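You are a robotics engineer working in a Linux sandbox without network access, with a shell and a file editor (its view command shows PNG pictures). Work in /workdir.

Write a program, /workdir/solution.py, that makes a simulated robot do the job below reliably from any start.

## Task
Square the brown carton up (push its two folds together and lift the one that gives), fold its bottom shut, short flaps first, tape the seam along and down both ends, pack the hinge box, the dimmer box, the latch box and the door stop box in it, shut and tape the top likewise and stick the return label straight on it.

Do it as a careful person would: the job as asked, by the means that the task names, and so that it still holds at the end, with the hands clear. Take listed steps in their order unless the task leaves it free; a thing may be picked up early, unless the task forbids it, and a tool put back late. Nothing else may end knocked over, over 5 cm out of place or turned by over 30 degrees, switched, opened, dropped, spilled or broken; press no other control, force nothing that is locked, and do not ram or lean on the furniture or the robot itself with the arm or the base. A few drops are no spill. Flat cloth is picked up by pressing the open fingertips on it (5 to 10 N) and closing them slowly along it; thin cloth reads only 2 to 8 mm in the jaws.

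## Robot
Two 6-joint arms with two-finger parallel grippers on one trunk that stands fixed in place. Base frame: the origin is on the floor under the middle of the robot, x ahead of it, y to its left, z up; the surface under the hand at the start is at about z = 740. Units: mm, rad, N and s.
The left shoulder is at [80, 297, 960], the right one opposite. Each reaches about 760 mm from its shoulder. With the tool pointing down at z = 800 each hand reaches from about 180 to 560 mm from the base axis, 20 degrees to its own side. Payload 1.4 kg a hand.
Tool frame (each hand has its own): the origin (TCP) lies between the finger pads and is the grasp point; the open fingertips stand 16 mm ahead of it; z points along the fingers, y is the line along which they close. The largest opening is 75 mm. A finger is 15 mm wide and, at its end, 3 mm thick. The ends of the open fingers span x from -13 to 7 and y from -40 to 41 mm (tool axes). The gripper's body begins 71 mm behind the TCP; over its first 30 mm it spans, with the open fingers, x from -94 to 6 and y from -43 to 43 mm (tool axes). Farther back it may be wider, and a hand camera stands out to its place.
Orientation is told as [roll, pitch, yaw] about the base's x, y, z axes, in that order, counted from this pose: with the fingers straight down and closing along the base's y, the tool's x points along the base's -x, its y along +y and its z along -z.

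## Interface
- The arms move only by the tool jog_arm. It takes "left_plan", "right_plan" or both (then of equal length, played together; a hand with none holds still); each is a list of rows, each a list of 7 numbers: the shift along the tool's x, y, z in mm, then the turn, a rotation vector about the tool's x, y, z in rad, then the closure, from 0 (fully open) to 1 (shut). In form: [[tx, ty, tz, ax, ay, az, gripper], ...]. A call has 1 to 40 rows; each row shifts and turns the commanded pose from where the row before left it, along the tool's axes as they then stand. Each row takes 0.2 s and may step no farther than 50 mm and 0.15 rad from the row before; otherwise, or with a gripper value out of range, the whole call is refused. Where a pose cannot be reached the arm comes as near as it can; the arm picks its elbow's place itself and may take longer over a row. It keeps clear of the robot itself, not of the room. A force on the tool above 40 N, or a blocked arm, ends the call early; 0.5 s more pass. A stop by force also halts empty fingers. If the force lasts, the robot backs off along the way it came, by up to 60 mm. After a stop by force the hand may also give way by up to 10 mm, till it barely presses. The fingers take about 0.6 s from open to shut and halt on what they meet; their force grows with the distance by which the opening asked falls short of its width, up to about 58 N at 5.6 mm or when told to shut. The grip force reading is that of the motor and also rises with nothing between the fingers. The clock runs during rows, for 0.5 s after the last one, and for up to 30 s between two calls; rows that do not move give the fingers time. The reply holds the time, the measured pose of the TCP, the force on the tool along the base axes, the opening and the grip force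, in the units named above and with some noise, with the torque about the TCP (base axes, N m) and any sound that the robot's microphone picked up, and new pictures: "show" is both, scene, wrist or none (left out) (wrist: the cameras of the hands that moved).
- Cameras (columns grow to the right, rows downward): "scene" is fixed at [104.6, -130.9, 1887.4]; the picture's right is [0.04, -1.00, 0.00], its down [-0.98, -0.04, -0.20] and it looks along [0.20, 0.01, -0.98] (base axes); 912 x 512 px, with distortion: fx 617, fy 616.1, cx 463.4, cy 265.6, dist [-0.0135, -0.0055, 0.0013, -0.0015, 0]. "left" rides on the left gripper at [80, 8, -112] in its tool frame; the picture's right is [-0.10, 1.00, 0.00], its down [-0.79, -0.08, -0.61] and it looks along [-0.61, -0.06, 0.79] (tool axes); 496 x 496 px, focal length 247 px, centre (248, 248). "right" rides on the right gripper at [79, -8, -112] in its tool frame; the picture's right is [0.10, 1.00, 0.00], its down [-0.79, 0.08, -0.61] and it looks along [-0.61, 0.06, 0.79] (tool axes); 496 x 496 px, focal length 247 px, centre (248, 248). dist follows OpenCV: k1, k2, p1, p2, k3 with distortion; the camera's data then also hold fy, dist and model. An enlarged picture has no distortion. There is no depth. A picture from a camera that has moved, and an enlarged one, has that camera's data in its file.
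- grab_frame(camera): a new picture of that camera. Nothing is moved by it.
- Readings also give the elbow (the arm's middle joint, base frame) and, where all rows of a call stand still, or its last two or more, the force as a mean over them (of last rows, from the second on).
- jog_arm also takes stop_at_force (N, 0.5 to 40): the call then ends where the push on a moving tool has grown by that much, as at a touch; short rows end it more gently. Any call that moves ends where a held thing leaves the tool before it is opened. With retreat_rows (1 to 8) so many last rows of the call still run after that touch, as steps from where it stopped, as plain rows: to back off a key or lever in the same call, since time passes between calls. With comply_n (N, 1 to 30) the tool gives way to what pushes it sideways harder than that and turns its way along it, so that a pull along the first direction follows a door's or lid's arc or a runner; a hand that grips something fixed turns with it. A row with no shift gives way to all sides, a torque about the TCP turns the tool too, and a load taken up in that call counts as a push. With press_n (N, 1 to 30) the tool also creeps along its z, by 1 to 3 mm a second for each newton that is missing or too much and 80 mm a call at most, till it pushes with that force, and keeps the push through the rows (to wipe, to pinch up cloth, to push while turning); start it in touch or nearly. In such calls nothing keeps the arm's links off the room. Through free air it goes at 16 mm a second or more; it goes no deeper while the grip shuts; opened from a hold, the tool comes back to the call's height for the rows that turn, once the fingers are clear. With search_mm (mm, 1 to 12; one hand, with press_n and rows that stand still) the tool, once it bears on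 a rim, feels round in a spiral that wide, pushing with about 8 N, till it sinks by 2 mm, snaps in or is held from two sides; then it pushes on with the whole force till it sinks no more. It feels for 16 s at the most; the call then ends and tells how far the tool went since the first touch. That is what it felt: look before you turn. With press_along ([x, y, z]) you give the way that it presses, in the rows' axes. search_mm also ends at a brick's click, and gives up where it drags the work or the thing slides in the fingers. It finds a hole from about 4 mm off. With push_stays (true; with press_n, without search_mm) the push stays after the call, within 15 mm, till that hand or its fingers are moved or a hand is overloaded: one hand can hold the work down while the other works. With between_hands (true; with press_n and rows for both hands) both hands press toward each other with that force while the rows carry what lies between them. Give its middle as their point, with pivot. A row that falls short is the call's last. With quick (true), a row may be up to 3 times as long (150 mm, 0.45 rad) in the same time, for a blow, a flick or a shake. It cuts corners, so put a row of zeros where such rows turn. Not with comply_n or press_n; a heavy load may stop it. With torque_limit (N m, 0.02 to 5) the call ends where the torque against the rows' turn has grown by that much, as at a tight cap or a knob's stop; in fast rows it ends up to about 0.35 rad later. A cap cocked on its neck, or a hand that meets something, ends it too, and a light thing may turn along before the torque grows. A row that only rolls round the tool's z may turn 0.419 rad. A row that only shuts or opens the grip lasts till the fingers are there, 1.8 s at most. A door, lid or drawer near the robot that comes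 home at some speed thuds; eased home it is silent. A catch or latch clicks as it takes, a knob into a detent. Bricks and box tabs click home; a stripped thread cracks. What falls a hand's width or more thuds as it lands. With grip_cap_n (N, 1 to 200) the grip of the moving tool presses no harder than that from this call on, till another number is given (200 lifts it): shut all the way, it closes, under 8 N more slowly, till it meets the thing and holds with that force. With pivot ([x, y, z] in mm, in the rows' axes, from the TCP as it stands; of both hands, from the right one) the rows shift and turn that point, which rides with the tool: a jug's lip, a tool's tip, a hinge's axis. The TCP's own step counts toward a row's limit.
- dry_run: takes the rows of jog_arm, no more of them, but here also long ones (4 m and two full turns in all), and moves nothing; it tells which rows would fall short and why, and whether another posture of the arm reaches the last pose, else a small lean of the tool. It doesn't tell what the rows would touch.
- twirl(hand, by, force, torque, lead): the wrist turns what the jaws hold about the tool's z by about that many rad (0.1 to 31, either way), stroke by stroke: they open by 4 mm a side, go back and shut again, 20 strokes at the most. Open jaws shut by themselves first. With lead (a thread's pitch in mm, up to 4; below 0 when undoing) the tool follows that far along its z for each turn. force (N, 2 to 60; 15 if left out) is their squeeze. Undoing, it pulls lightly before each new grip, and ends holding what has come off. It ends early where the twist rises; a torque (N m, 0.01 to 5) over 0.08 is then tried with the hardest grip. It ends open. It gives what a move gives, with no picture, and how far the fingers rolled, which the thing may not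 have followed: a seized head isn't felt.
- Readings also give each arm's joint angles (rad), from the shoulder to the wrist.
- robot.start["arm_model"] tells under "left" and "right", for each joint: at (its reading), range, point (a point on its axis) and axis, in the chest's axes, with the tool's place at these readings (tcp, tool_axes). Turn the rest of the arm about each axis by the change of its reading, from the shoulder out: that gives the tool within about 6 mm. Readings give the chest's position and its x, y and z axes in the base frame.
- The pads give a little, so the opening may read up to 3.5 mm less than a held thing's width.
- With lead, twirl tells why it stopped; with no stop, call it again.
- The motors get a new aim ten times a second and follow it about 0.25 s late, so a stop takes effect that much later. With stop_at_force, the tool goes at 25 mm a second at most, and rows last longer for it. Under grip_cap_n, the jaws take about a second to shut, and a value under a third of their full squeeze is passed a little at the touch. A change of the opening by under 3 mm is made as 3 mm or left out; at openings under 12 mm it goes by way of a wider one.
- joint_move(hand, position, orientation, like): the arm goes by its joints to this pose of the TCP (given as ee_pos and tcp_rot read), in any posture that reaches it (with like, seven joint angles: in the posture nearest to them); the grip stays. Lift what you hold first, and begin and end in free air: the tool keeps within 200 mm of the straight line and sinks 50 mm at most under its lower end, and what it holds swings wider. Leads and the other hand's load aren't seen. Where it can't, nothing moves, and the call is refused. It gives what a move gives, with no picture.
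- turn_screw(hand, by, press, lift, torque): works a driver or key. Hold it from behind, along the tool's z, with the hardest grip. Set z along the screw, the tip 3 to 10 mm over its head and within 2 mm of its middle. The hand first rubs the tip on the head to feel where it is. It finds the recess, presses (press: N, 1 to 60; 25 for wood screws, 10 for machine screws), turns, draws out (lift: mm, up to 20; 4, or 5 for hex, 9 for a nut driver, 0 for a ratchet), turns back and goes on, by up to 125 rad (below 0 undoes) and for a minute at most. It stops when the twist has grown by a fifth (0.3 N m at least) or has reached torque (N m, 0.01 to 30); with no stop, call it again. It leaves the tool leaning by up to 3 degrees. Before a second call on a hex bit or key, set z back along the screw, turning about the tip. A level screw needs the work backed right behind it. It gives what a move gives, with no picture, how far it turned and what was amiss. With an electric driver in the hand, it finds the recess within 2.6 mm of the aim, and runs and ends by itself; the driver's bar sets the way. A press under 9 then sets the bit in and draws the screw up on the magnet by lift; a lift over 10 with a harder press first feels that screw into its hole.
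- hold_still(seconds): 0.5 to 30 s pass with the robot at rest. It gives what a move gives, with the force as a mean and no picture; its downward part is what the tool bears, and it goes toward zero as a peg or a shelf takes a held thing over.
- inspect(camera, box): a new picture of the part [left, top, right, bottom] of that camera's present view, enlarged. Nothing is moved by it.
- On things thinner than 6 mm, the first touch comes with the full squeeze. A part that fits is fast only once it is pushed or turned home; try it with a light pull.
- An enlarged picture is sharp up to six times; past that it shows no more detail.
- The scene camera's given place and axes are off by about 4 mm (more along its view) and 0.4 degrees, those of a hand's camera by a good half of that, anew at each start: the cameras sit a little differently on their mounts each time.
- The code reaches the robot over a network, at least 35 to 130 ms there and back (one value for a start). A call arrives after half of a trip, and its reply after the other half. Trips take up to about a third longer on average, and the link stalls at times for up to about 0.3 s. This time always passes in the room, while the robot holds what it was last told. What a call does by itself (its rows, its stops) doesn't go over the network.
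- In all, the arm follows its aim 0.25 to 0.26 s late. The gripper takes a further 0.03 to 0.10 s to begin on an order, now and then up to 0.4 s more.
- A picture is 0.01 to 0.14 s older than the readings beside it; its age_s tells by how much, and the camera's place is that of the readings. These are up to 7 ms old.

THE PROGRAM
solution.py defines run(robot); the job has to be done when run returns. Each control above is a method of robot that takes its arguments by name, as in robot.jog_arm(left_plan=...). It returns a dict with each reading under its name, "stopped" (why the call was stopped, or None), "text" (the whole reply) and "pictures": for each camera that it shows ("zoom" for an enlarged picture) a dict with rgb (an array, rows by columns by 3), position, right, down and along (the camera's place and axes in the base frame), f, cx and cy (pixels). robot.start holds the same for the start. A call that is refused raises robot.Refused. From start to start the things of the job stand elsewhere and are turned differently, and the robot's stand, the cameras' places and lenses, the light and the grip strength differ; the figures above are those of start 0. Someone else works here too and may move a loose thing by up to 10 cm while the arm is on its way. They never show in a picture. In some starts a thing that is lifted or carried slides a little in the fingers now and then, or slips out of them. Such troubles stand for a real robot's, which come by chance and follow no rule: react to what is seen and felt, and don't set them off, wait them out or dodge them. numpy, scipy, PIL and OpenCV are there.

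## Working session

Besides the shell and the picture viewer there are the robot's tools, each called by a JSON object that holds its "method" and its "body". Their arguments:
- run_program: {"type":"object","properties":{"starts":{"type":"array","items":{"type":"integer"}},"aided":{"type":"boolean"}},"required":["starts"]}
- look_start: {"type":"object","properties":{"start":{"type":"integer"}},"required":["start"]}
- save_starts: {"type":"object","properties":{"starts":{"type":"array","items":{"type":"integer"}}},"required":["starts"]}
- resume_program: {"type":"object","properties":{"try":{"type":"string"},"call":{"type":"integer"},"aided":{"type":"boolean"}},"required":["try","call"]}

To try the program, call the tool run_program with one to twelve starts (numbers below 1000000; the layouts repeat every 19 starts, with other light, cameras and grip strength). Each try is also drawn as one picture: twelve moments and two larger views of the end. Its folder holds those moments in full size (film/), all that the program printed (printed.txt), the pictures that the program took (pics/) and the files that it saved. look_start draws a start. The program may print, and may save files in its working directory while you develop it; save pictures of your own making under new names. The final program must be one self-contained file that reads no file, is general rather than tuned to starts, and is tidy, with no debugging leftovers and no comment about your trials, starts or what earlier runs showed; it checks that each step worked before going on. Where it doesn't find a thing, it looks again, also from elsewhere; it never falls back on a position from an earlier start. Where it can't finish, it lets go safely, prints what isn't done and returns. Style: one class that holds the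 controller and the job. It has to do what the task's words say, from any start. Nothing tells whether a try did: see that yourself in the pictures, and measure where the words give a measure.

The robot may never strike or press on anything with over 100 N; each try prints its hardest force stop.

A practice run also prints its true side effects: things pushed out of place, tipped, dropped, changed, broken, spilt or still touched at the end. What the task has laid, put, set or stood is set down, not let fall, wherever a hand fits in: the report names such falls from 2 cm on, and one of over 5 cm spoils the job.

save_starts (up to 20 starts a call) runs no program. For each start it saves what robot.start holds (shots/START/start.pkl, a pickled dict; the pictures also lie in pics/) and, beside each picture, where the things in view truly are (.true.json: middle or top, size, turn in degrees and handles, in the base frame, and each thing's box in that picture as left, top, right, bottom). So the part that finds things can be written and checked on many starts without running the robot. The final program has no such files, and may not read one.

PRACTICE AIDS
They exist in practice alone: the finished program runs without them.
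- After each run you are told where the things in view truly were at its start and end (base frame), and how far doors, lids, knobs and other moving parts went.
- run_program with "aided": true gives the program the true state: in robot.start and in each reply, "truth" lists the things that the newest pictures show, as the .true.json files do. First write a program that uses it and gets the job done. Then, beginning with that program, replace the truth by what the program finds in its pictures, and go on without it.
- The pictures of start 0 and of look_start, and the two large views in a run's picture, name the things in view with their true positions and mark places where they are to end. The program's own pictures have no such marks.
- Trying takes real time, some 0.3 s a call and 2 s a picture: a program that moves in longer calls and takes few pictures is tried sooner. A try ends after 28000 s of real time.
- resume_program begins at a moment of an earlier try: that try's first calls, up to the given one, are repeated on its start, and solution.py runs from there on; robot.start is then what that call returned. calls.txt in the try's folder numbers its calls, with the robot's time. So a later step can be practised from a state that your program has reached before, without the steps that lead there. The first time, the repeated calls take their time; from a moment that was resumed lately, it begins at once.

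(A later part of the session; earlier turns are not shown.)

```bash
        return [Pose(R=rz(turn)) @ Pose((shift, 0, max(20.5 - height / 2, height / 2 - 10) + abs(lean) / 4), rx(lean) @ pointing(0, 90 + tilt))
                for lean, shift, tilt, turn in product(leans, shifts, tilts, (0, 180))]

    def grip_room(self, name, place, grasp, blocks, beat=-999.0):
        pose = place @ grasp
        return self.rate("left", [pose, pose + 30 * UP, pose + 60 * UP], blocks, self.things[name][0].size[1] + 14, enough=6, beat=beat)

    def any_grasp(self, name, more=()):
        box, blocks = self.things[name][0], self.blocks("table", name) + list(more)
        grasps = self.grasps(name, (-15, -30, 0, -42, 15, -52, 30), (0, 14, -14))
        return self.best(grasps, lambda grasp, beat: self.grip_room(name, box.pose, grasp, blocks, beat), 5)

    def take_box(self, name, grasp):
        """Grip a box and lift it. Returns False if it no longer lies where it was seen."""
        opening = self.things[name][0].size[1] + 16
        self.travel("left", self.things[name][0].pose @ grasp + 60 * UP, opening)
        if self.find_box(name) > 8:
            return False
        box = self.things[name][0]
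        goal = box.pose @ grasp
        goal += self.settle(within=1.5, left=goal + 36 * UP)["left"]
        self.go("left", goal, speed=50, rest=1)
        self.jaws("left", 0, rest=6, grip_cap_n=22)
        self.need(abs(self.width("left") + 1 - box.size[1]) < 6, "the %s was missed" % name)
        self.held["left"] = placed(grasp.inv(), Block(Pose(), box.size).balls(14))
        self.load["left"] = (2.0, grasp.inv().p)
        self.need(self.go("left", goal + 60 * UP, speed=80), "the %s slipped out" % name)
        return True

    def put_box(self, name, grasp, way):
        """Carry the held box along a way, set it down at its end and go back."""
        box = self.things[name][0]
        self.travel("left", way[0], blocks=self.blocks(name), speed=170)
        trim = self.settle(within=2, left=way[0])["left"]
        for pose in way[1:-1]:
            self.need(self.go("left", pose + trim, speed=80, rest=1), "the %s slipped out" % name)
            self.on_track("left", within=16)
            trim += np.clip(0.7 * (pose.p - self.at("left").p), -4, 4)
        self.go("left", way[-1] + trim, speed=40)
        self.load["left"] = self.held["left"] = None
        self.go("left", way[-1] + trim * (1, 1, 0), rest=2)
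        self.note("put", self.at("left").p - way[-1].p)
        self.jaws("left", box.size[1] + 7, grip_cap_n=200)
        box.pose = way[-1] @ grasp.inv()
        self.go("left", way[-2::-1], speed=90)

    def rake(self, name):
        """Draw a box that is out of reach nearer, with the fingertips over its far edge."""
        box = self.things[name][0]
        outward = unit((box.pose.p - (60, 300, 0)) * (1, 1, 0))
        across = box.pose.R[:, 1] * np.sign(box.pose.R[:, 1] @ outward)
        edge = box.pose.p + across * box.size[1] / 2 + UP * box.size[2] / 2

        def way(over, dip, roll):
            R = pointing(heading(outward + across), dip, roll)
            hook = Pose(edge + R[:, 2] * (over - 16) + UP * 6 / cos(dip), R)
            return [hook + 25 * UP, hook, hook - 100 * unit(outward + across)]

        above, hook, drawn = way(*self.choose("left", way, product((16, 10), (55, 45, 38, 32), (0, 45, -45, 90, -90)), self.blocks(name), 0,
                                              touching=30, enough=4, what="the " + name))
        self.travel("left", above, 0)
        self.go("left", [hook, hook.pushing(-2 * UP), drawn.pushing(-2 * UP - outward), drawn + 40 * UP], speed=45)
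        box.pose += drawn.p - hook.p

    def shift_box(self, name):
        """Move a box to a free place near the left arm."""
        grasp, room = self.any_grasp(name)
        if room < 1:
            return self.rake(name)
        box, blocks = self.things[name][0], self.blocks("table", name) + self.zone
        balls = Block(Pose(), box.size).balls(14)

        def rating(place, beat):
            worst = min((distance(placed(place, balls), blocks) - 20) / 3, self.on_table(place.p) - 55)
            return worst if worst <= beat else min(worst, self.grip_room(name, place, grasp, blocks, beat))

        turn = heading(grasp.R[:, 1]) - 90
        places = [Pose(vec(60, 300, box.pose.p[2]) + rz(azimuth) @ vec(radius, 0, 0), rz(azimuth - turn + skew)) for skew, radius, azimuth in
                  product((0, 40, -40, 80, -80), (350, 380, 320, 410, 290, 440, 470), sorted(range(-30, 61, 5), key=lambda a: abs(a - 10)))]
        place, room = self.best(places, rating, 5)
        self.need(room > 0, "there is no free place for the %s" % name)
        if self.take_box(name, grasp):
            self.put_box(name, grasp, [place @ grasp + up * UP for up in (60, 10, 0)])

    def way_in(self, name, grasp, across, along):
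        """The way down between the flaps to a place on the carton's floor."""
        size, carton = self.things[name][0].size, self.carton.pose
        place = carton @ Pose((across * (size[1] / 2 + 6), along, size[2] / 2 + Carton.BOARD / 2 - Carton.SHORT), rz(-heading(grasp.R[:, 1])))
        down = place @ grasp
        tilt = np.degrees(np.arcsin(down.R[:, 2] @ carton.R[:, 1]))
        way = []
        for up, steepest in ((215, -22), (160, -22), (105, -8), (50, 90)):
            now = min(tilt, steepest)
            y = np.interp(now, (-45, -25, -5, 5, 15, 25), (-70, -45, -15, 0, 20, 45))
            way.append(carton @ Pose((0, y, down.p[2] - carton.p[2] + up), pointing(-90, 90 + now)))
        return way + [down + 46 * UP, down + 12 * UP, down]

    def pack(self, name, across, first):
        """Put a box into a row: at the left end if it is the row's first, else at the right end."""
        box = self.things[name][0]
        along = box.size[0] / 2 - 6 if first else box.size[0] / 2 - 114
        around, inside = self.blocks("table", name), self.blocks("table", "carton", name) + self.carton.blocks()[:8]

        def rating(grasp, beat):
            worst = self.grip_room(name, box.pose, grasp, around, beat)
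            if worst <= beat:
                return worst
            return min(worst, 3 + self.rate("left", self.way_in(name, grasp, across, along), inside, box.size[1], beat=beat - 3))

        grasp, room = self.best(self.grasps(name, (8, 14, 2, 20) if first else (-28, -22, -35, -15, -42)), rating, 4)
        self.note("pack", name, room, grasp.p)
        if room < 0.5:
            self.shift_box(name)
        elif self.take_box(name, grasp):
            self.put_box(name, grasp, self.way_in(name, grasp, across, along))
EOF
cat > src/70_label.py <<'EOF'

    # ---- the label

    def stick_label(self):
        """Take the label by its free end, lay it on the near flap, and wipe it down with the other hand."""
        top = self.carton.pose @ Pose((-42, 0, Carton.HALF[2]), rz(-90))
        blocks = self.blocks("feeder")

        def way(dip, bearing, roll, lift):
            grasp = Pose((-52, 0, 0), pointing(bearing, dip, roll))
            laid = top @ Pose((-19, 0, 0), ry(lift)) @ Pose((19, 0, 33 * sin(dip))) @ grasp
            return [(self.label @ grasp).ahead(-35), self.label @ grasp, self.label @ (grasp + (-25, 0, 70)), laid + 70 * UP, laid]

        options = sorted(product((20, 26, 32, 40), (0, 15, -15, 30, -30), (90, -90), (5, 15, 25)), key=lambda o: o[0] + abs(o[1]) + o[3] / 2)
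        before, grasp, lifted, above, laid = way(*self.choose("right", way, options, blocks, 24, touching=45, enough=4, what="the label"))
        self.travel("right", before, 24)
        self.settle(within=1.5, right=grasp + 2 * UP)
        self.jaws("right", 0, grip_cap_n=200)
        self.go("right", [grasp.toward(lifted, 0.3), lifted], speed=40)
        self.held["right"] = chain((0, 0, 30, 30), (0, 0, 80, 38), 3)
        self.travel("right", above, speed=150)
        self.held["right"] = None
        self.note("above")
        self.settle(within=1.5, right=laid + 55 * UP)
        self.note("hover")
        self.go("right", laid + 25 * UP, speed=30, rest=1)
        self.note("half")
        self.go("right", laid, speed=30, rest=1)
        self.note("laid")

        def tip(bearing, dip, x, y, force=0.0):
            pose = tip_at(top(x, y, 3), pointing(bearing, dip))
            return pose.pushing(-force * UP, pose(0, 0, 16))

        style = self.choose("left", lambda *o: [tip(*o, 30, 0) + 40 * UP, tip(*o, 30, 0), tip(*o, 0, 0)], product((-80, -95, -60, -110), (50, 40, 60)),
                            self.blocks("carton"), 0, self.balls("right"), enough=10, what="pressing the label")
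        self.travel("left", tip(*style, 30, 0) + 40 * UP, 0)
        self.go("left", [tip(*style, 30, 0), tip(*style, 30, 0, 7)], speed=50, rest=3)
        self.note("pressed")
        self.jaws("right", 10)
        self.note("opened")
        self.go("right", [laid.ahead(-40), laid.ahead(-40) + 60 * UP], speed=40)
        self.note("away")
        self.watch("right", top.p)
        for x in (0, -38):
            self.go("left", tip(*style, x, 0, 7), speed=30, rest=3)
            self.note("wipe")
        self.go("left", [tip(*style, -38, 0), tip(*style, -38, 0) + 40 * UP], speed=60)
EOF
cat > dev/x_aided.py <<'EOF'
class Aided(Dev):
    flipped=False
    def sense(s,point,r,cams=('scene','left','right')):
        T={}
        for v in s.views_of(vec(point),r,cams): T.update({t['name'].replace('brown carton ',''):t for t in v.truth or []})
        return T
    def true_carton(s,T):
        c=s.carton; K={'left':0,'right':1,'back':3 if s.flipped else 2,'front':2 if s.flipped else 3}; T=dict(T); up,lo=c.upper.copy(),c.lower.copy(); sq=c.square
        if 'brown carton' in T: T['front wall']=T['brown carton']
        for n,t in T.items():
            w=n.split()
            if n in('left wall','right wall','back wall'): sq=t['now'] if (w[0]!='back')!=s.flipped else 180-t['now']
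            if w[-1]=='flap': (up if (w[1]=='bottom')!=s.flipped else lo)[K[w[0]]]=t['now']
        def res(x):
            m=Carton(spot_at(*x),c.height,sq,up,lo); r=[(x[2]-c.spot.yaw())*.01]
            for n,t in T.items():
                w=n.split()
                if w[-1]=='wall': r+=list(m.wall(K[w[0]])[0].p-t['centre'])
                if w[-1]=='flap': r+=list(m.flap(K[w[0]],1 if (w[1]=='bottom')!=s.flipped else -1)(0,0,42.5)-t['centre'])
            return r
        o=least_squares(res,[*c.spot.p[:2],c.spot.yaw()]); return Carton(spot_at(*o.x),c.height,sq,up,lo),np.abs(o.fun).max()
    def find_carton(s,*a):
        T=s.sense(s.carton.pose.p,260)
        if MOCK: return 0
        c,bad=s.true_carton(T); d=s.carton.spot.inv()@c.spot; s.carton=c
        P(' carton',I([*c.spot.p[:2],c.spot.yaw()]),'d',I([*d.p[:2],d.yaw()]),'sq%d'%c.square,I(c.upper),I(c.lower),'bad%d'%bad,'#%d'%s.robot.n); s.need(bad<12,'carton lies otherwise')
        return norm(d.p)
    def find_gun(s):
        T=s.sense(s.gun(-120,40,0),220)
        if MOCK or 'red tape gun' not in T: return 0
        g=gun_frame(T); d=norm(g.p-s.gun.p); s.gun=g; s.things['gun']=Gun.blocks(g); P(' gun moved',d); return d
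    def find_box(s,n):
        b=s.things[n][0]; T=s.sense(b.pose.p,150,('scene','left'))
        if MOCK or n not in T: return 0
        t=T[n]; p=Pose(t['centre'],rz(b.pose.yaw()+wrap(t['yaw']-b.pose.yaw(),180))); d=norm(p.p-b.pose.p); b.pose=p; P(' box moved',d,t['tilt']); return d
    def find_held_gun(s):
        s.find_carton(); s.sense((s.at('right')@s.hold.inv())(-90,40,0),160)
        s.hold=s.hold@Pose(R=ry(-4.3))
    def find_all(s,views=None):
        T={}
        for v in views or [s.look(c) for c in ('left','right','scene')]: T.update({t['name'].replace('brown carton ',''):t for t in v.truth or []})
        for n in BOXES: s.things[n]=[Block(Pose(T[n]['centre'],rz(T[n]['yaw'])),BOXES[n])]
        s.gun=s.gun_home=gun_frame(T); s.things['gun']=Gun.blocks(s.gun)
        t=T['return label']; s.label=Pose(t['centre'],rz(t['yaw']+90)); s.things['feeder']=[Block(s.label@Pose((26,0,-37.5)),(118,120,75)),Block(s.label,(114,76,2))]
        t=T.get('leaflet',dict(centre=(708,42),yaw=-89)); L=spot_at(*t['centre'][:2],t['yaw']+90)@Pose((-96,0,0),ry(26.8)); s.things['leaflet']=[Block(L@Pose((20,0,148)),(40,420,297))]
        s.carton=Carton(flat_frame(T),None,2)
        pts=np.vstack([b.corners() for b in s.blocks('table','trunk')]+[(300,560,0),(600,560,0)])[:,:2]; s.table=cv2.convexHull(pts.astype(np.float32))
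EOF
cat > src/22_seeing.py <<'EOF'

    # ---- seeing

    def views_of(self, point, radius, cameras=("scene", "left", "right")):
        """Enlarged pictures round a point, from those cameras that have it in view."""
        views = []
        for camera in cameras:
            whole = self.scene if camera == "scene" else self.lens[camera]
            if camera != "scene":
                whole.pose = self.at(camera) @ self.mount[camera]
            middle = whole.project(point)
            if whole.inside(middle, -40):
                half = radius * whole.f[0] / max(radius, (point - whole.pose.p) @ whole.pose.R[:, 2])
                box = np.r_[np.maximum(middle - half, 0), np.minimum(middle + half, whole.size)]
                views.append(self.look(camera, box if (box[2:] - box[:2]).max() < 0.85 * whole.size[0] else None))
        return views
EOF
python3 - <<'EOF'
t=open('/workdir/dev/b.py').read()
t=t.replace("+'STATE=%r","+open('/workdir/dev/x_aided.py').read()+'STATE=%r"); open('/workdir/dev/b.py','w').write(t)
t=open('/workdir/dev/harness.py').read()
t=t.replace("        pickle.dump(s.robot.truth,open('t%03d.pk'%s.robot.n,'wb'))\n","        pickle.dump(s.robot.truth,open('t%03d.pk'%s.robot.n,'wb')); v.truth=s.robot.truth\n")
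t=t.replace("v=Job.look(s,camera,box); v.call=s.robot.n","v=Job.look(s,camera,box); v.call=s.robot.n; v.arms={h:(s.at(h),s.width(h)) for h in HANDS}")
t=t.replace("            if 'extra' not in","            if 'scene' not in s.__dict__: s.scene=s.scene0; s.lens={h:View(h,dict(rgb=np.zeros((496,496,3)),right=(1,0,0),down=(0,1,0),along=(0,0,1),position=(0,0,0),f=247,cx=248,cy=248)) for h in HANDS}\n            if 'extra' not in")
t=t.replace("v=s.scene0 if cam","v=s.scene if cam")
t=t.replace("        if getattr(s,'verbose',0): s.rep(' '.join(str(np.round(v,1) if not isinstance(v,str) else v) for v in a),end=''); s.look('scene'); s.ang(s.robot.n)\n        else: P(*a)","""        with open('notes.txt','a') as f, contextlib.redirect_stdout(f):
            s.rep('#%d '%s.robot.n+' '.join(str(np.round(v,1) if not isinstance(v,str) else v) for v in a),end='')
            if getattr(s,'verbose',0): s.snap('n%03d'%s.robot.n,at=s.carton.pose.p); s.ang()
            else: print()""")
t=t.replace("import json,","import contextlib,json,")
t=t.replace("        print('#' if r>=least else '!!',hand","        if r<k.get('enough',15)-3 or MOCK: print('#' if r>=least else '!!',hand")
open('/workdir/dev/harness.py','w').write(t)
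t=open('/workdir/src/10_motion.py').read()
t=t.replace('''        self.mount = {h: self.read(h).inv() @ View(h, robot.start["pictures"][h]).told for h in HANDS}
''','''        self.scene = View("scene", robot.start["pictures"]["scene"])
        self.lens = {h: View(h, robot.start["pictures"][h]) for h in HANDS}
        self.mount = {h: self.read(h).inv() @ self.lens[h].told for h in HANDS}
''').replace("\n\n\n    def firm","\n\n    def firm")
open('/workdir/src/10_motion.py','w').write(t)
t=open('/workdir/src/20_calibration.py').read()
t=t.replace('''        count, share = self.calibrate(views)
''','''        count, share = self.calibrate(views)
        self.place_view(self.scene)
''')
open('/workdir/src/20_calibration.py','w').write(t)
EOF
cat > dev/e17.py <<'EOF'
def look(s):
    for h in HANDS: s.watch(h,s.carton.pose.p)
    s.find_carton()
def shut(s):
    look(s); s.take_ends(s.fold_spot); s.tuck('left',0); s.tuck('right',1)
    for h in HANDS: s.let_go(h,62,110)
    look(s); s.check('short%d'%s.flipped); s.fold_sides(s.tape_spot); s.check('shut%d'%s.flipped)
    s.take_gun(Gun.BACKHAND); s.tape(); s.lay_gun(s.rest); look(s); s.check('taped%d'%s.flipped)
def run(robot):
    s=Aided(robot); s.verbose=1; s.find_all(); s.plan_spots(); P(*[I([*p.p[:2],p.yaw()]) for p in (s.fold_spot,s.tape_spot,s.pack_spot)])
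    s.square_up(); look(s); s.check('sq')
    s.rest=s.gun_rest(); s.take_gun(Gun.FOREHAND); s.lay_gun(s.rest)
    s.stand_up(Pose(s.fold_spot.p,s.carton.spot.R),Carton.ON_FLAPS); s.check('stand')
    shut(s)
    s.topple(s.pack_spot@Pose((35,0,0))); s.flipped=True; look(s); s.check('lying')
    s.stand_up(s.pack_spot,Carton.ON_BOTTOM); look(s); s.check('up')
    for across,first in ((1,1),(-1,1),(1,0),(-1,0)):
        for i in range(4):
            out=[n for n in BOXES if np.abs(s.carton.pose.inv()(s.things[n][0].pose.p)/Carton.HALF).max()>1]
            if i==0: n=min(out,key=lambda n:norm(s.things[n][0].pose.p-(60,300,760)))
            if n not in out: break
            s.pack(n,across,first); s.find_box(n)
    s.check('packed'); shut(s)
    s.take_gun(Gun.FOREHAND); s.lay_gun(s.gun_home); s.check('home')
    s.stick_label(); look(s)
EOF
rm -f /tmp/mock/notes.txt; time python3 dev/b.py dev/e17.py runs/006_start8/ck_cal.pk -v; grep -E "styles|rest|pack" /tmp/mock/notes.txt | cut -c1-150
```

```text
resume at call 24
(425,5,22) (455,-20,57) (405,85,12)
CK sq call 86 t=67
# right standing the carton up [0, -90, 30, 60] 8 (0.0s)
  !! room right -8.6 call 112
CK stand call 112 t=104
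# left taking a short flap [20] 6 (0.0s)
# right taking a short flap [20] 6 (0.0s)
# left folding a short flap [10] 5 (0.0s)
  !! room left -0.3 call 143
# right folding a short flap [18] 5 (0.0s)
CK short0 call 179 t=158
# right the short flaps [0] 4 (0.0s)
# left the far flap [42] 6 (0.0s)
!! right the near flap [15, 6] -10 (0.0s)
  !! room right -10.0 call 191
  !! room right -10.0 call 193
  !! room right -10.0 call 195
  !! room right -10.0 call 197
  !! room right -10.0 call 199
  !! room right -10.0 call 201
  !! room right -10.0 call 203
  !! room right -10.0 call 205
  !! room right -10.0 call 207
  !! room right -10.0 call 209
  !! room right -7.3 call 211
  !! room right -10.2 call 234
CK shut0 call 235 t=216
  !! room right -5.3 call 236
CK taped0 call 359 t=307
# left the carton's ends [42, 10] 8 (0.0s)
!! right the carton's ends [42, 40] -14 (0.0s)
  !! room right -14.3 call 360
  !! room right -8.0 call 362
  !! room right -3.6 call 371
  !! room right -13.5 call 373
  !! room right -15.5 call 375
  !! room right -3.2 call 377
CK lying call 408 t=344
# right standing the carton up [15, -90, 24, 60] 8 (0.0s)
CK up call 421 t=364
CK packed call 619 t=557
# left taking a short flap [20] 6 (0.0s)
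# right taking a short flap [20] 6 (0.0s)
# left folding a short flap [10] 5 (0.0s)
# right folding a short flap [10] 5 (0.0s)
CK short1 call 685 t=610
# right the short flaps [0] 4 (0.0s)
# left the far flap [42] 6 (0.0s)
!! right the near flap [15, 6] -10 (0.0s)
  !! room right -10.0 call 697
  !! room right -10.0 call 699
  !! room right -10.0 call 701
  !! room right -10.0 call 703
  !! room right -10.0 call 705
  !! room right -10.0 call 707
  !! room right -10.0 call 709
  !! room right -10.0 call 711
  !! room right -10.0 call 713
  !! room right -10.0 call 715
  !! room right -2.8 call 717
CK shut1 call 741 t=667
CK taped1 call 865 t=759
CK home call 883 t=778
# right the label [32, 0, -90, 15] 4 (0.0s)
!! left pressing the label [-110, 40] -24 (0.0s)
mock: 796 s
#27 styles {'left': ((-20, 25, 28), np.float64(13.909318484387029)), 'right': ((-20, 35, 12), np.float64(8.597062044282524))} |l e(2,1,1) P(0,0,0) w0 
#86 rest [ 460.5 -277.2  769. ] 40.0 15.0 |l e(0,0,0) P(0,0,0) w75 |r e(0,0,0) P(0,0,0) w75     (353,120,742) -89.0
#421 pack hinge box -19.2 [0.  0.  6.5] |l e(0,0,0) P(0,0,0) w75 |r e(0,0,0) P(0,0,0) w75     (353,120,742) -89.0
#440 pack hinge box -19.2 [0.  0.  6.5] |l e(0,0,0) P(0,0,0) w59 |r e(0,0,0) P(0,0,0) w75     (353,120,742) -89.0
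#459 pack hinge box -19.2 [0.  0.  6.5] |l e(0,0,0) P(0,0,0) w59 |r e(0,0,0) P(0,0,0) w75     (353,120,742) -89.0
#478 pack hinge box -19.2 [0.  0.  6.5] |l e(0,0,0) P(0,0,0) w59 |r e(0,0,0) P(0,0,0) w75     (353,120,742) -89.0
#497 pack latch box 1.7 [12.  0.  6.] |l e(0,0,0) P(0,0,0) w59 |r e(0,0,0) P(0,0,0) w75     (353,120,742) -89.0
#519 pack hinge box -7.0 [-22.    0.    6.5] |l e(0,0,0) P(0,0,0) w52 |r e(0,0,0) P(0,0,0) w75     (353,120,742) -89.0
#538 pack hinge box -7.0 [-22.    0.    6.5] |l e(0,0,0) P(0,0,0) w59 |r e(0,0,0) P(0,0,0) w75     (353,120,742) -89.0
#557 pack hinge box -7.0 [-22.    0.    6.5] |l e(0,0,0) P(0,0,0) w59 |r e(0,0,0) P(0,0,0) w75     (353,120,742) -89.0
#576 pack hinge box -7.0 [-22.    0.    6.5] |l e(0,0,0) P(0,0,0) w59 |r e(0,0,0) P(0,0,0) w75     (353,120,742) -89.0
#595 pack hinge box 6 [0.  0.  6.5] |l e(0,0,0) P(0,0,0) w59 |r e(0,0,0) P(0,0,0) w75     (353,120,742) -89.0
real	1m17.441s
user	1m16.989s
sys	0m0.596s
```

```bash
cd /workdir && ls && wc -l src/* dev/*.py && cat src/00_geometry.py src/05_space.py
```

```text
dev
pics
runs
shots
solution.py
src
start0
   217 src/00_geometry.py
   133 src/05_space.py
   171 src/10_motion.py
   124 src/12_planning.py
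   129 src/20_calibration.py
    16 src/22_seeing.py
    46 src/28_layout.py
    87 src/30_squaring.py
    75 src/40_turning.py
   138 src/45_folding.py
   110 src/50_taping.py
   121 src/60_packing.py
    48 src/70_label.py
    10 dev/b.py
    37 dev/ba.py
    22 dev/ba2.py
    33 dev/ba3.py
    75 dev/base.py
    10 dev/e1.py
     7 dev/e10.py
     4 dev/e11.py
    21 dev/e12.py
    10 dev/e13.py
    20 dev/e14.py
    29 dev/e15.py
    16 dev/e16.py
    25 dev/e17.py
    22 dev/e2.py
    17 dev/e3.py
    11 dev/e4.py
    21 dev/e5.py
    31 dev/e6.py
    27 dev/e7.py
    45 dev/e8.py
     9 dev/e9.py
     8 dev/ft.py
    91 dev/harness.py
    68 dev/kin.py
    36 dev/lib.py
    25 dev/mock.py
    13 dev/mont.py
    44 dev/tools.py
    47 dev/x_aided.py
    49 dev/x_common.py
  2298 total
import re
from itertools import product

import cv2
import numpy as np
from scipy import sparse
from scipy.optimize import least_squares
from scipy.spatial.distance import cdist
from scipy.spatial.transform import Rotation

HANDS = ("left", "right")
SIDE = {"left": 1, "right": -1}
OTHER = {"left": "right", "right": "left"}
DOWN = np.diag([-1.0, 1.0, -1.0])
UP = np.array([0.0, 0.0, 1.0])
LIMITS = np.array([[-2.58309, 3.01942], [-1.53589, 2.05949], [0.03491, 3.05433],
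                   [-1.53589, 1.53589], [0.03491, 3.10669], [-2.05949, 2.05949]])
STIFFNESS = np.array([80.0, 80.0, 80.0, 10.5, 10.5, 10.0])  # N m / rad
TABLE = 740.0


def vec(*v):
    return np.array(v[0] if len(v) == 1 else v, float)


def unit(v):
    v = np.asarray(v, float)
    return v / np.linalg.norm(v, axis=-1, keepdims=True)


def norm(v):
    return np.linalg.norm(v, axis=-1)


def rot(v):
    """Rotation matrix of a rotation vector."""
    return cv2.Rodrigues(np.asarray(v, float))[0]


def log(R):
    return Rotation.from_matrix(R).as_rotvec()


def rx(deg):
    return rot([np.radians(deg), 0, 0])


def ry(deg):
    return rot([0, np.radians(deg), 0])


def rz(deg):
    return rot([0, 0, np.radians(deg)])


def sin(deg):
    return np.sin(np.radians(deg))


def cos(deg):
    return np.cos(np.radians(deg))


def heading(v):
    return np.degrees(np.arctan2(v[1], v[0]))


def wrap(deg, period=360.0):
    return (deg + period / 2) % period - period / 2


def axes(z, x=None, y=None):
    """Tool axes with z as given and x (or y) as near as can be to the one given."""
    z = unit(z)
    if x is None:
        x = np.cross(y, z)
    x = unit(vec(x) - z * np.dot(x, z))
    return np.column_stack([x, np.cross(z, x), z])


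def pointing(bearing, dip, roll=0.0):
    """Tool axes with the fingers toward a bearing, dipped below the level and rolled (0: camera underneath)."""
    return rz(bearing) @ ry(dip - 90) @ DOWN @ rz(roll)


class Pose:
    """A rigid placement: origin p and axes R. As a hand's goal it may hold a push (force, and torque about p)."""

    def __init__(self, p=(0, 0, 0), R=np.eye(3), push=np.zeros(6)):
        self.p, self.R, self.push = vec(p), vec(R), push

    def __call__(self, *points):
        return vec(*points) @ self.R.T + self.p

    def __matmul__(self, other):
        return Pose(self(other.p), self.R @ other.R)

    def __add__(self, shift):
        return Pose(self.p + vec(shift), self.R, self.push)

    def __sub__(self, shift):
        return self + -vec(shift)

    def inv(self):
        return Pose(-self.R.T @ self.p, self.R.T)

    def ahead(self, mm):
        return Pose(self(0, 0, mm), self.R)

    def pushing(self, force, point=None):
        lever = np.zeros(3) if point is None else (vec(point) - self.p) / 1000
        return Pose(self.p, self.R, np.r_[force, np.cross(lever, force)])

    def toward(self, other, t):
        return Pose(self.p + t * (other.p - self.p), self.R @ rot(t * log(self.R.T @ other.R)),
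                    self.push + t * (other.push - self.push))

    def yaw(self):
        return heading(self.R[:, 0])


def tip_at(point, R):
    """The tool's pose with its fingertips at a point."""
    return Pose(point, R).ahead(-16)


def forward(hand, q):
    """The tool's pose at these joint angles."""
    s = SIDE[hand]
    fore = q[1] + q[2] - np.pi / 2
    pitch = fore + q[3]
    r = 20 + 264 * np.sin(q[1]) + 245 * np.cos(fore) + 60 * np.sin(fore) + 74 * np.cos(pitch)
    z = 264 * np.cos(q[1]) - 245 * np.sin(fore) + 60 * np.cos(fore) - 74 * np.sin(pitch)
    base = rot([0, 0, -s * q[0]])
    R = base @ rot([0, pitch - np.pi / 2, 0]) @ rot([s * (q[4] - np.pi / 2), 0, 0]) @ DOWN @ rot([0, 0, -s * q[5]])
    return Pose(vec(60, 300 * s, 960) + base @ vec(r, 0, z) + R @ vec(44, 0, 166.25), R)


def inverse(hand, pose):
    """Joint angles for a tool pose, and the least room to a limit in degrees (below 0: out of reach)."""
    s = SIDE[hand]
    d = pose(-44, 0, -166.25) - vec(60, 300 * s, 960)
    azimuth = np.arctan2(d[1], d[0])
    local = rot([0, 0, -azimuth]) @ pose.R
    pitch = np.arctan2(-local[2, 2], local[0, 2])
    pitch += 2 * np.pi * (pitch < -2.0)
    lean = np.arcsin(np.clip(local[1, 2], -1, 1))
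    u, v = np.hypot(d[0], d[1]) - 20 - 74 * np.cos(pitch), d[2] + 74 * np.sin(pitch)
    upper, fore, span = 264.0, np.hypot(245, 60), np.hypot(u, v)
    bend = np.arccos(np.clip((span ** 2 - upper ** 2 - fore ** 2) / (2 * upper * fore), -1, 1))
    shoulder = np.arctan2(u, v) - np.arctan2(fore * np.sin(bend), upper + fore * np.cos(bend))
    elbow = bend + np.arctan2(60, 245)
    rest = (rot([0, pitch - np.pi / 2, 0]) @ rot([lean, 0, 0]) @ DOWN).T @ local
    q = vec(-s * azimuth, shoulder, elbow, pitch - shoulder - elbow + np.pi / 2, np.pi / 2 + s * lean,
            -s * np.arctan2(rest[1, 0], rest[0, 0]))
    room = np.degrees(np.minimum(q - LIMITS[:, 0], LIMITS[:, 1] - q)).min()
    return q, min(room, upper + fore - span)


def jacobian(hand, q):
    """Tool speed (m) and spin for each joint's speed."""
    a = forward(hand, q)
    columns = []
    for step in np.eye(6) * 1e-5:
        b = forward(hand, q + step)
        spin = b.R @ a.R.T
        columns.append(np.r_[(b.p - a.p) / 1000, spin[2, 1], spin[0, 2], spin[1, 0]] / 1e-5)
    return np.column_stack(columns)


class View:
    """A picture with the place and lens of its camera."""

    def __init__(self, name, picture):
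        self.name, self.rgb = name, picture["rgb"]
        R = np.column_stack([picture[k] for k in ("right", "down", "along")])
        self.told = self.pose = Pose(picture["position"], Rotation.from_matrix(R).as_matrix())
        self.f = vec(picture["f"], picture.get("fy") or picture["f"])
        self.c = vec(picture["cx"], picture["cy"])
        self.dist = None if picture.get("dist") is None else vec(picture["dist"])
        self.size = vec(self.rgb.shape[1], self.rgb.shape[0])

    def project(self, points):
        """Pixels (from the picture's corner) of points; those behind the camera land far outside."""
        d = (np.asarray(points, float) - self.pose.p) @ self.pose.R
        depth = np.maximum(d[..., 2], 1e-3)
        x, y = np.clip(d[..., 0] / depth, -50, 50), np.clip(d[..., 1] / depth, -50, 50)
        if self.dist is not None:
            k1, k2, p1, p2, k3 = self.dist
            r2 = np.minimum(x * x + y * y, 2.0)
            k = 1 + r2 * (k1 + r2 * (k2 + r2 * k3))
            x, y = x * k + 2 * p1 * x * y + p2 * (r2 + 2 * x * x), y * k + p1 * (r2 + 2 * y * y) + 2 * p2 * x * y
        return np.stack([x, y], -1) * self.f + self.c

    def rays(self, pixels):
        """Unit rays through pixels, in the camera's axes."""
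        xy = (np.atleast_2d(pixels) - self.c) / self.f
        if self.dist is not None:
            xy = cv2.undistortPoints(xy[:, None], np.eye(3), self.dist)[:, 0]
        return unit(np.c_[xy, np.ones(len(xy))])

    def on_plane(self, pixels, point, normal=(0, 0, 1)):
        d = self.rays(pixels) @ self.pose.R.T
        return self.pose.p + d * ((vec(point) - self.pose.p) @ vec(normal) / (d @ vec(normal)))[:, None]

    def sample(self, pixels, image=None):
        uv = (pixels - 0.5).astype(np.float32)
        return cv2.remap(self.rgb if image is None else image, uv[..., 0], uv[..., 1], cv2.INTER_LINEAR)

    def inside(self, pixels, border=2):
        return ((pixels > border) & (pixels < self.size - border)).all(-1)


class Failed(Exception):
    """A step of the job could not be done."""



class Block:
    """A box-shaped obstacle: the pose of its middle and its size."""

    def __init__(self, pose, size):
        self.pose, self.size = pose, vec(size)

    def corners(self):
        return self.pose(vec(list(product((-0.5, 0.5), repeat=3))) * self.size)

    def balls(self, radius=8.0, step=22.0):
        """Balls that fill it."""
        radius = min(radius, self.size.min() / 2)
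        grid = product(*[np.linspace(radius - s / 2, s / 2 - radius, int(np.ceil((s - 2 * radius) / step)) + 1) for s in self.size])
        return placed(self.pose, vec([(*point, radius) for point in grid]))


def chain(a, b, count):
    """Balls (x, y, z, radius) in a row."""
    return np.linspace(a, b, count)


FINGER = np.vstack([chain((4, 1.5, 13, 3), (3, 3, -6, 4), 4), chain((-5, 1.5, 13, 3), (-17, 3, -6, 4), 4),
                    chain((1, 5, -16, 6), (-3, 11, -50, 11), 4), chain((-28, 5, -16, 6), (-84, 11, -52, 11), 6),
                    chain((-18, 8, -32, 9), (-44, 11, -50, 11), 2)])
PALM = np.vstack([chain((-80, y, -76, 19), (0, y, -76, 19), 4) for y in (-28, 0, 28)]
                 + [chain((-44, 0, -108, 31), (-44, 0, -166, 34), 3), chain((0, 0, -122, 9), (66, 0, -122, 9), 5),
                    [(89, 0, -122, 23)]])


def placed(pose, balls):
    return np.c_[pose(balls[:, :3]), balls[:, 3]]


def arm_balls(hand, q, opening, held=None):
    """Balls that cover the fingers, the hand, the arm and what it holds."""
    tool = forward(hand, q)
    finger = FINGER + (0, opening / 2, 0, 0)
    out, up = vec(np.cos(q[0]), -SIDE[hand] * np.sin(q[0]), 0), vec(0, 0, 1)
    fore = q[1] + q[2] - np.pi / 2
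    along, over = [(out * np.cos(a) - up * np.sin(a)) for a in (fore + q[3], fore + q[3] - np.pi / 2)]
    shoulder = vec(60, 300 * SIDE[hand], 960) + 20 * out
    elbow = shoulder + 264 * (out * np.sin(q[1]) + up * np.cos(q[1]))
    wrist = tool(-44, 0, -166.25)
    joint = wrist - 74 * along
    return np.vstack([placed(tool, np.vstack([finger, finger * (1, -1, 1, 1), PALM] + ([] if held is None else [held]))),
                      [np.r_[wrist + 50 * over, 42], np.r_[wrist - 40 * along + 35 * over, 32]],
                      chain(np.r_[joint, 42], np.r_[joint - 245 * (out * np.cos(fore) - up * np.sin(fore)), 44], 6),
                      chain(np.r_[elbow, 52], np.r_[0.5 * (elbow + shoulder), 46], 3)])


def distance(balls, blocks):
    """The least gap between balls and blocks."""
    if not blocks:
        return 999.0
    local = (balls[None, :, :3] - vec([b.pose.p for b in blocks])[:, None]) @ vec([b.pose.R for b in blocks])
    beyond = np.abs(local) - vec([b.size for b in blocks])[:, None] / 2
    return (norm(np.maximum(beyond, 0)) + np.minimum(beyond.max(2), 0) - balls[:, 3]).min()


def ball_distance(a, b):
    return (cdist(a[:, :3], b[:, :3]) - a[:, 3:] - b[:, 3]).min()


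def spot_at(x, y, yaw):
    """A place on the table."""
    return Pose((x, y, TABLE), rz(yaw))


class Carton:
    """The carton on a spot of the table, standing with its middle at some height or (without one) lying with its upper
    end toward the robot. It is square at 90 degrees. Its own axes: x across, y along the seam, z toward the upper end.
    Walls and flaps are counted +y, -y (short), +x, -x (long); a flap's angle tells how far it is folded in."""

    WIDTH, LENGTH, BOARD, FLAP, SHORT, LONG = 174.0, 243.2, 3.5, 85.0, 47.0, 50.5
    HALF = vec(WIDTH + BOARD, LENGTH + BOARD, 2 * LONG + BOARD) / 2
    ON_FLAPS, ON_BOTTOM = LONG + FLAP, HALF[2]

    def __init__(self, spot, height=None, square=90.0, upper=(0, 0, 0, 0), lower=(0, 0, 0, 0)):
        self.spot, self.height, self.square, self.upper, self.lower = spot, height, square, vec(upper), vec(lower)
        if height is None:
            self.pose = spot @ Pose(vec(0, -self.WIDTH * cos(square), self.BOARD + self.WIDTH * sin(square)) / 2, ry(-90))
        else:
            self.pose = spot + height * UP

    def moved(self, spot, square=None):
        return Carton(spot, self.height, square or self.square, self.upper, self.lower)

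    def wall(self, k):
        """The pose of a wall's middle (x outward), its width and half its height."""
        side = 1 - 2 * (k % 2)
        if k < 2:
            return self.pose @ Pose((0, side * self.LENGTH / 2, 0), rz(self.square - 90 + side * 90)), self.WIDTH, self.SHORT
        middle = side * self.WIDTH / 2 * vec(sin(self.square), -cos(self.square), 0)
        return self.pose @ Pose(middle, rz(90 - side * 90)), self.LENGTH, self.LONG

    def flap(self, k, end=1, angle=None):
        """The pose of a flap's hinge: x out of its outer face, z from the hinge to its edge."""
        wall, _, half = self.wall(k)
        angle = (self.upper if end > 0 else self.lower)[k] if angle is None else angle
        return wall @ Pose((0, 0, end * half), rx(90 - 90 * end) @ ry(-angle))

    def blocks(self):
        """The four walls, the upper flaps and the lower flaps."""
        walls = [self.wall(k) for k in range(4)]
        return ([Block(pose, (self.BOARD, width, 2 * half)) for pose, width, half in walls]
                + [Block(self.flap(k, end).ahead(self.FLAP / 2), (self.BOARD, 160 if k < 2 else 240, self.FLAP))
                   for end in (1, -1) for k in range(4)])


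BOXES = {"hinge box": (95, 52, 28), "dimmer box": (100, 54, 38), "latch box": (90, 45, 32), "door stop box": (85, 50, 34)}


class Gun:
    """The tape gun. Its frame lies in the roller: x away from the handle, y to the roll's side, z up when it lies."""

    WEIGHT, MIDDLE, ROLLER, HEIGHT = 3.4, vec(-125, 45, 0), 12.0, TABLE + 29
    FOREHAND = Pose((-205, 34, -3), ry(-25) @ DOWN)
    BACKHAND = Pose((-184, 34, -3), ry(-15) @ rz(180) @ DOWN)
    BALLS = np.vstack([chain((-280, 34, 0, 16), (-176, 34, 0, 16), 6), chain((0, 0, -16, 13), (0, 0, 16, 13), 3), [(-35, 20, 0, 27)],
                       [(-107 + 27 * cos(a), 60 + 27 * sin(a), 0, 29) for a in range(0, 360, 60)]])

    @staticmethod
    def blocks(place):
        return [Block(place @ Pose(middle), size) for middle, size in
                (((-230, 34, 0), (128, 24, 30)), ((-107, 60, 0), (104, 104, 58)), ((-22, 10, 0), (68, 44, 54)))]

    @staticmethod
    def upright(tilt):
        """Its axes when it is drawn along +y with the handle leaning ahead."""
        return rx(-tilt) @ vec((0, 0, -1), (0, -1, 0), (-1, 0, 0))
```

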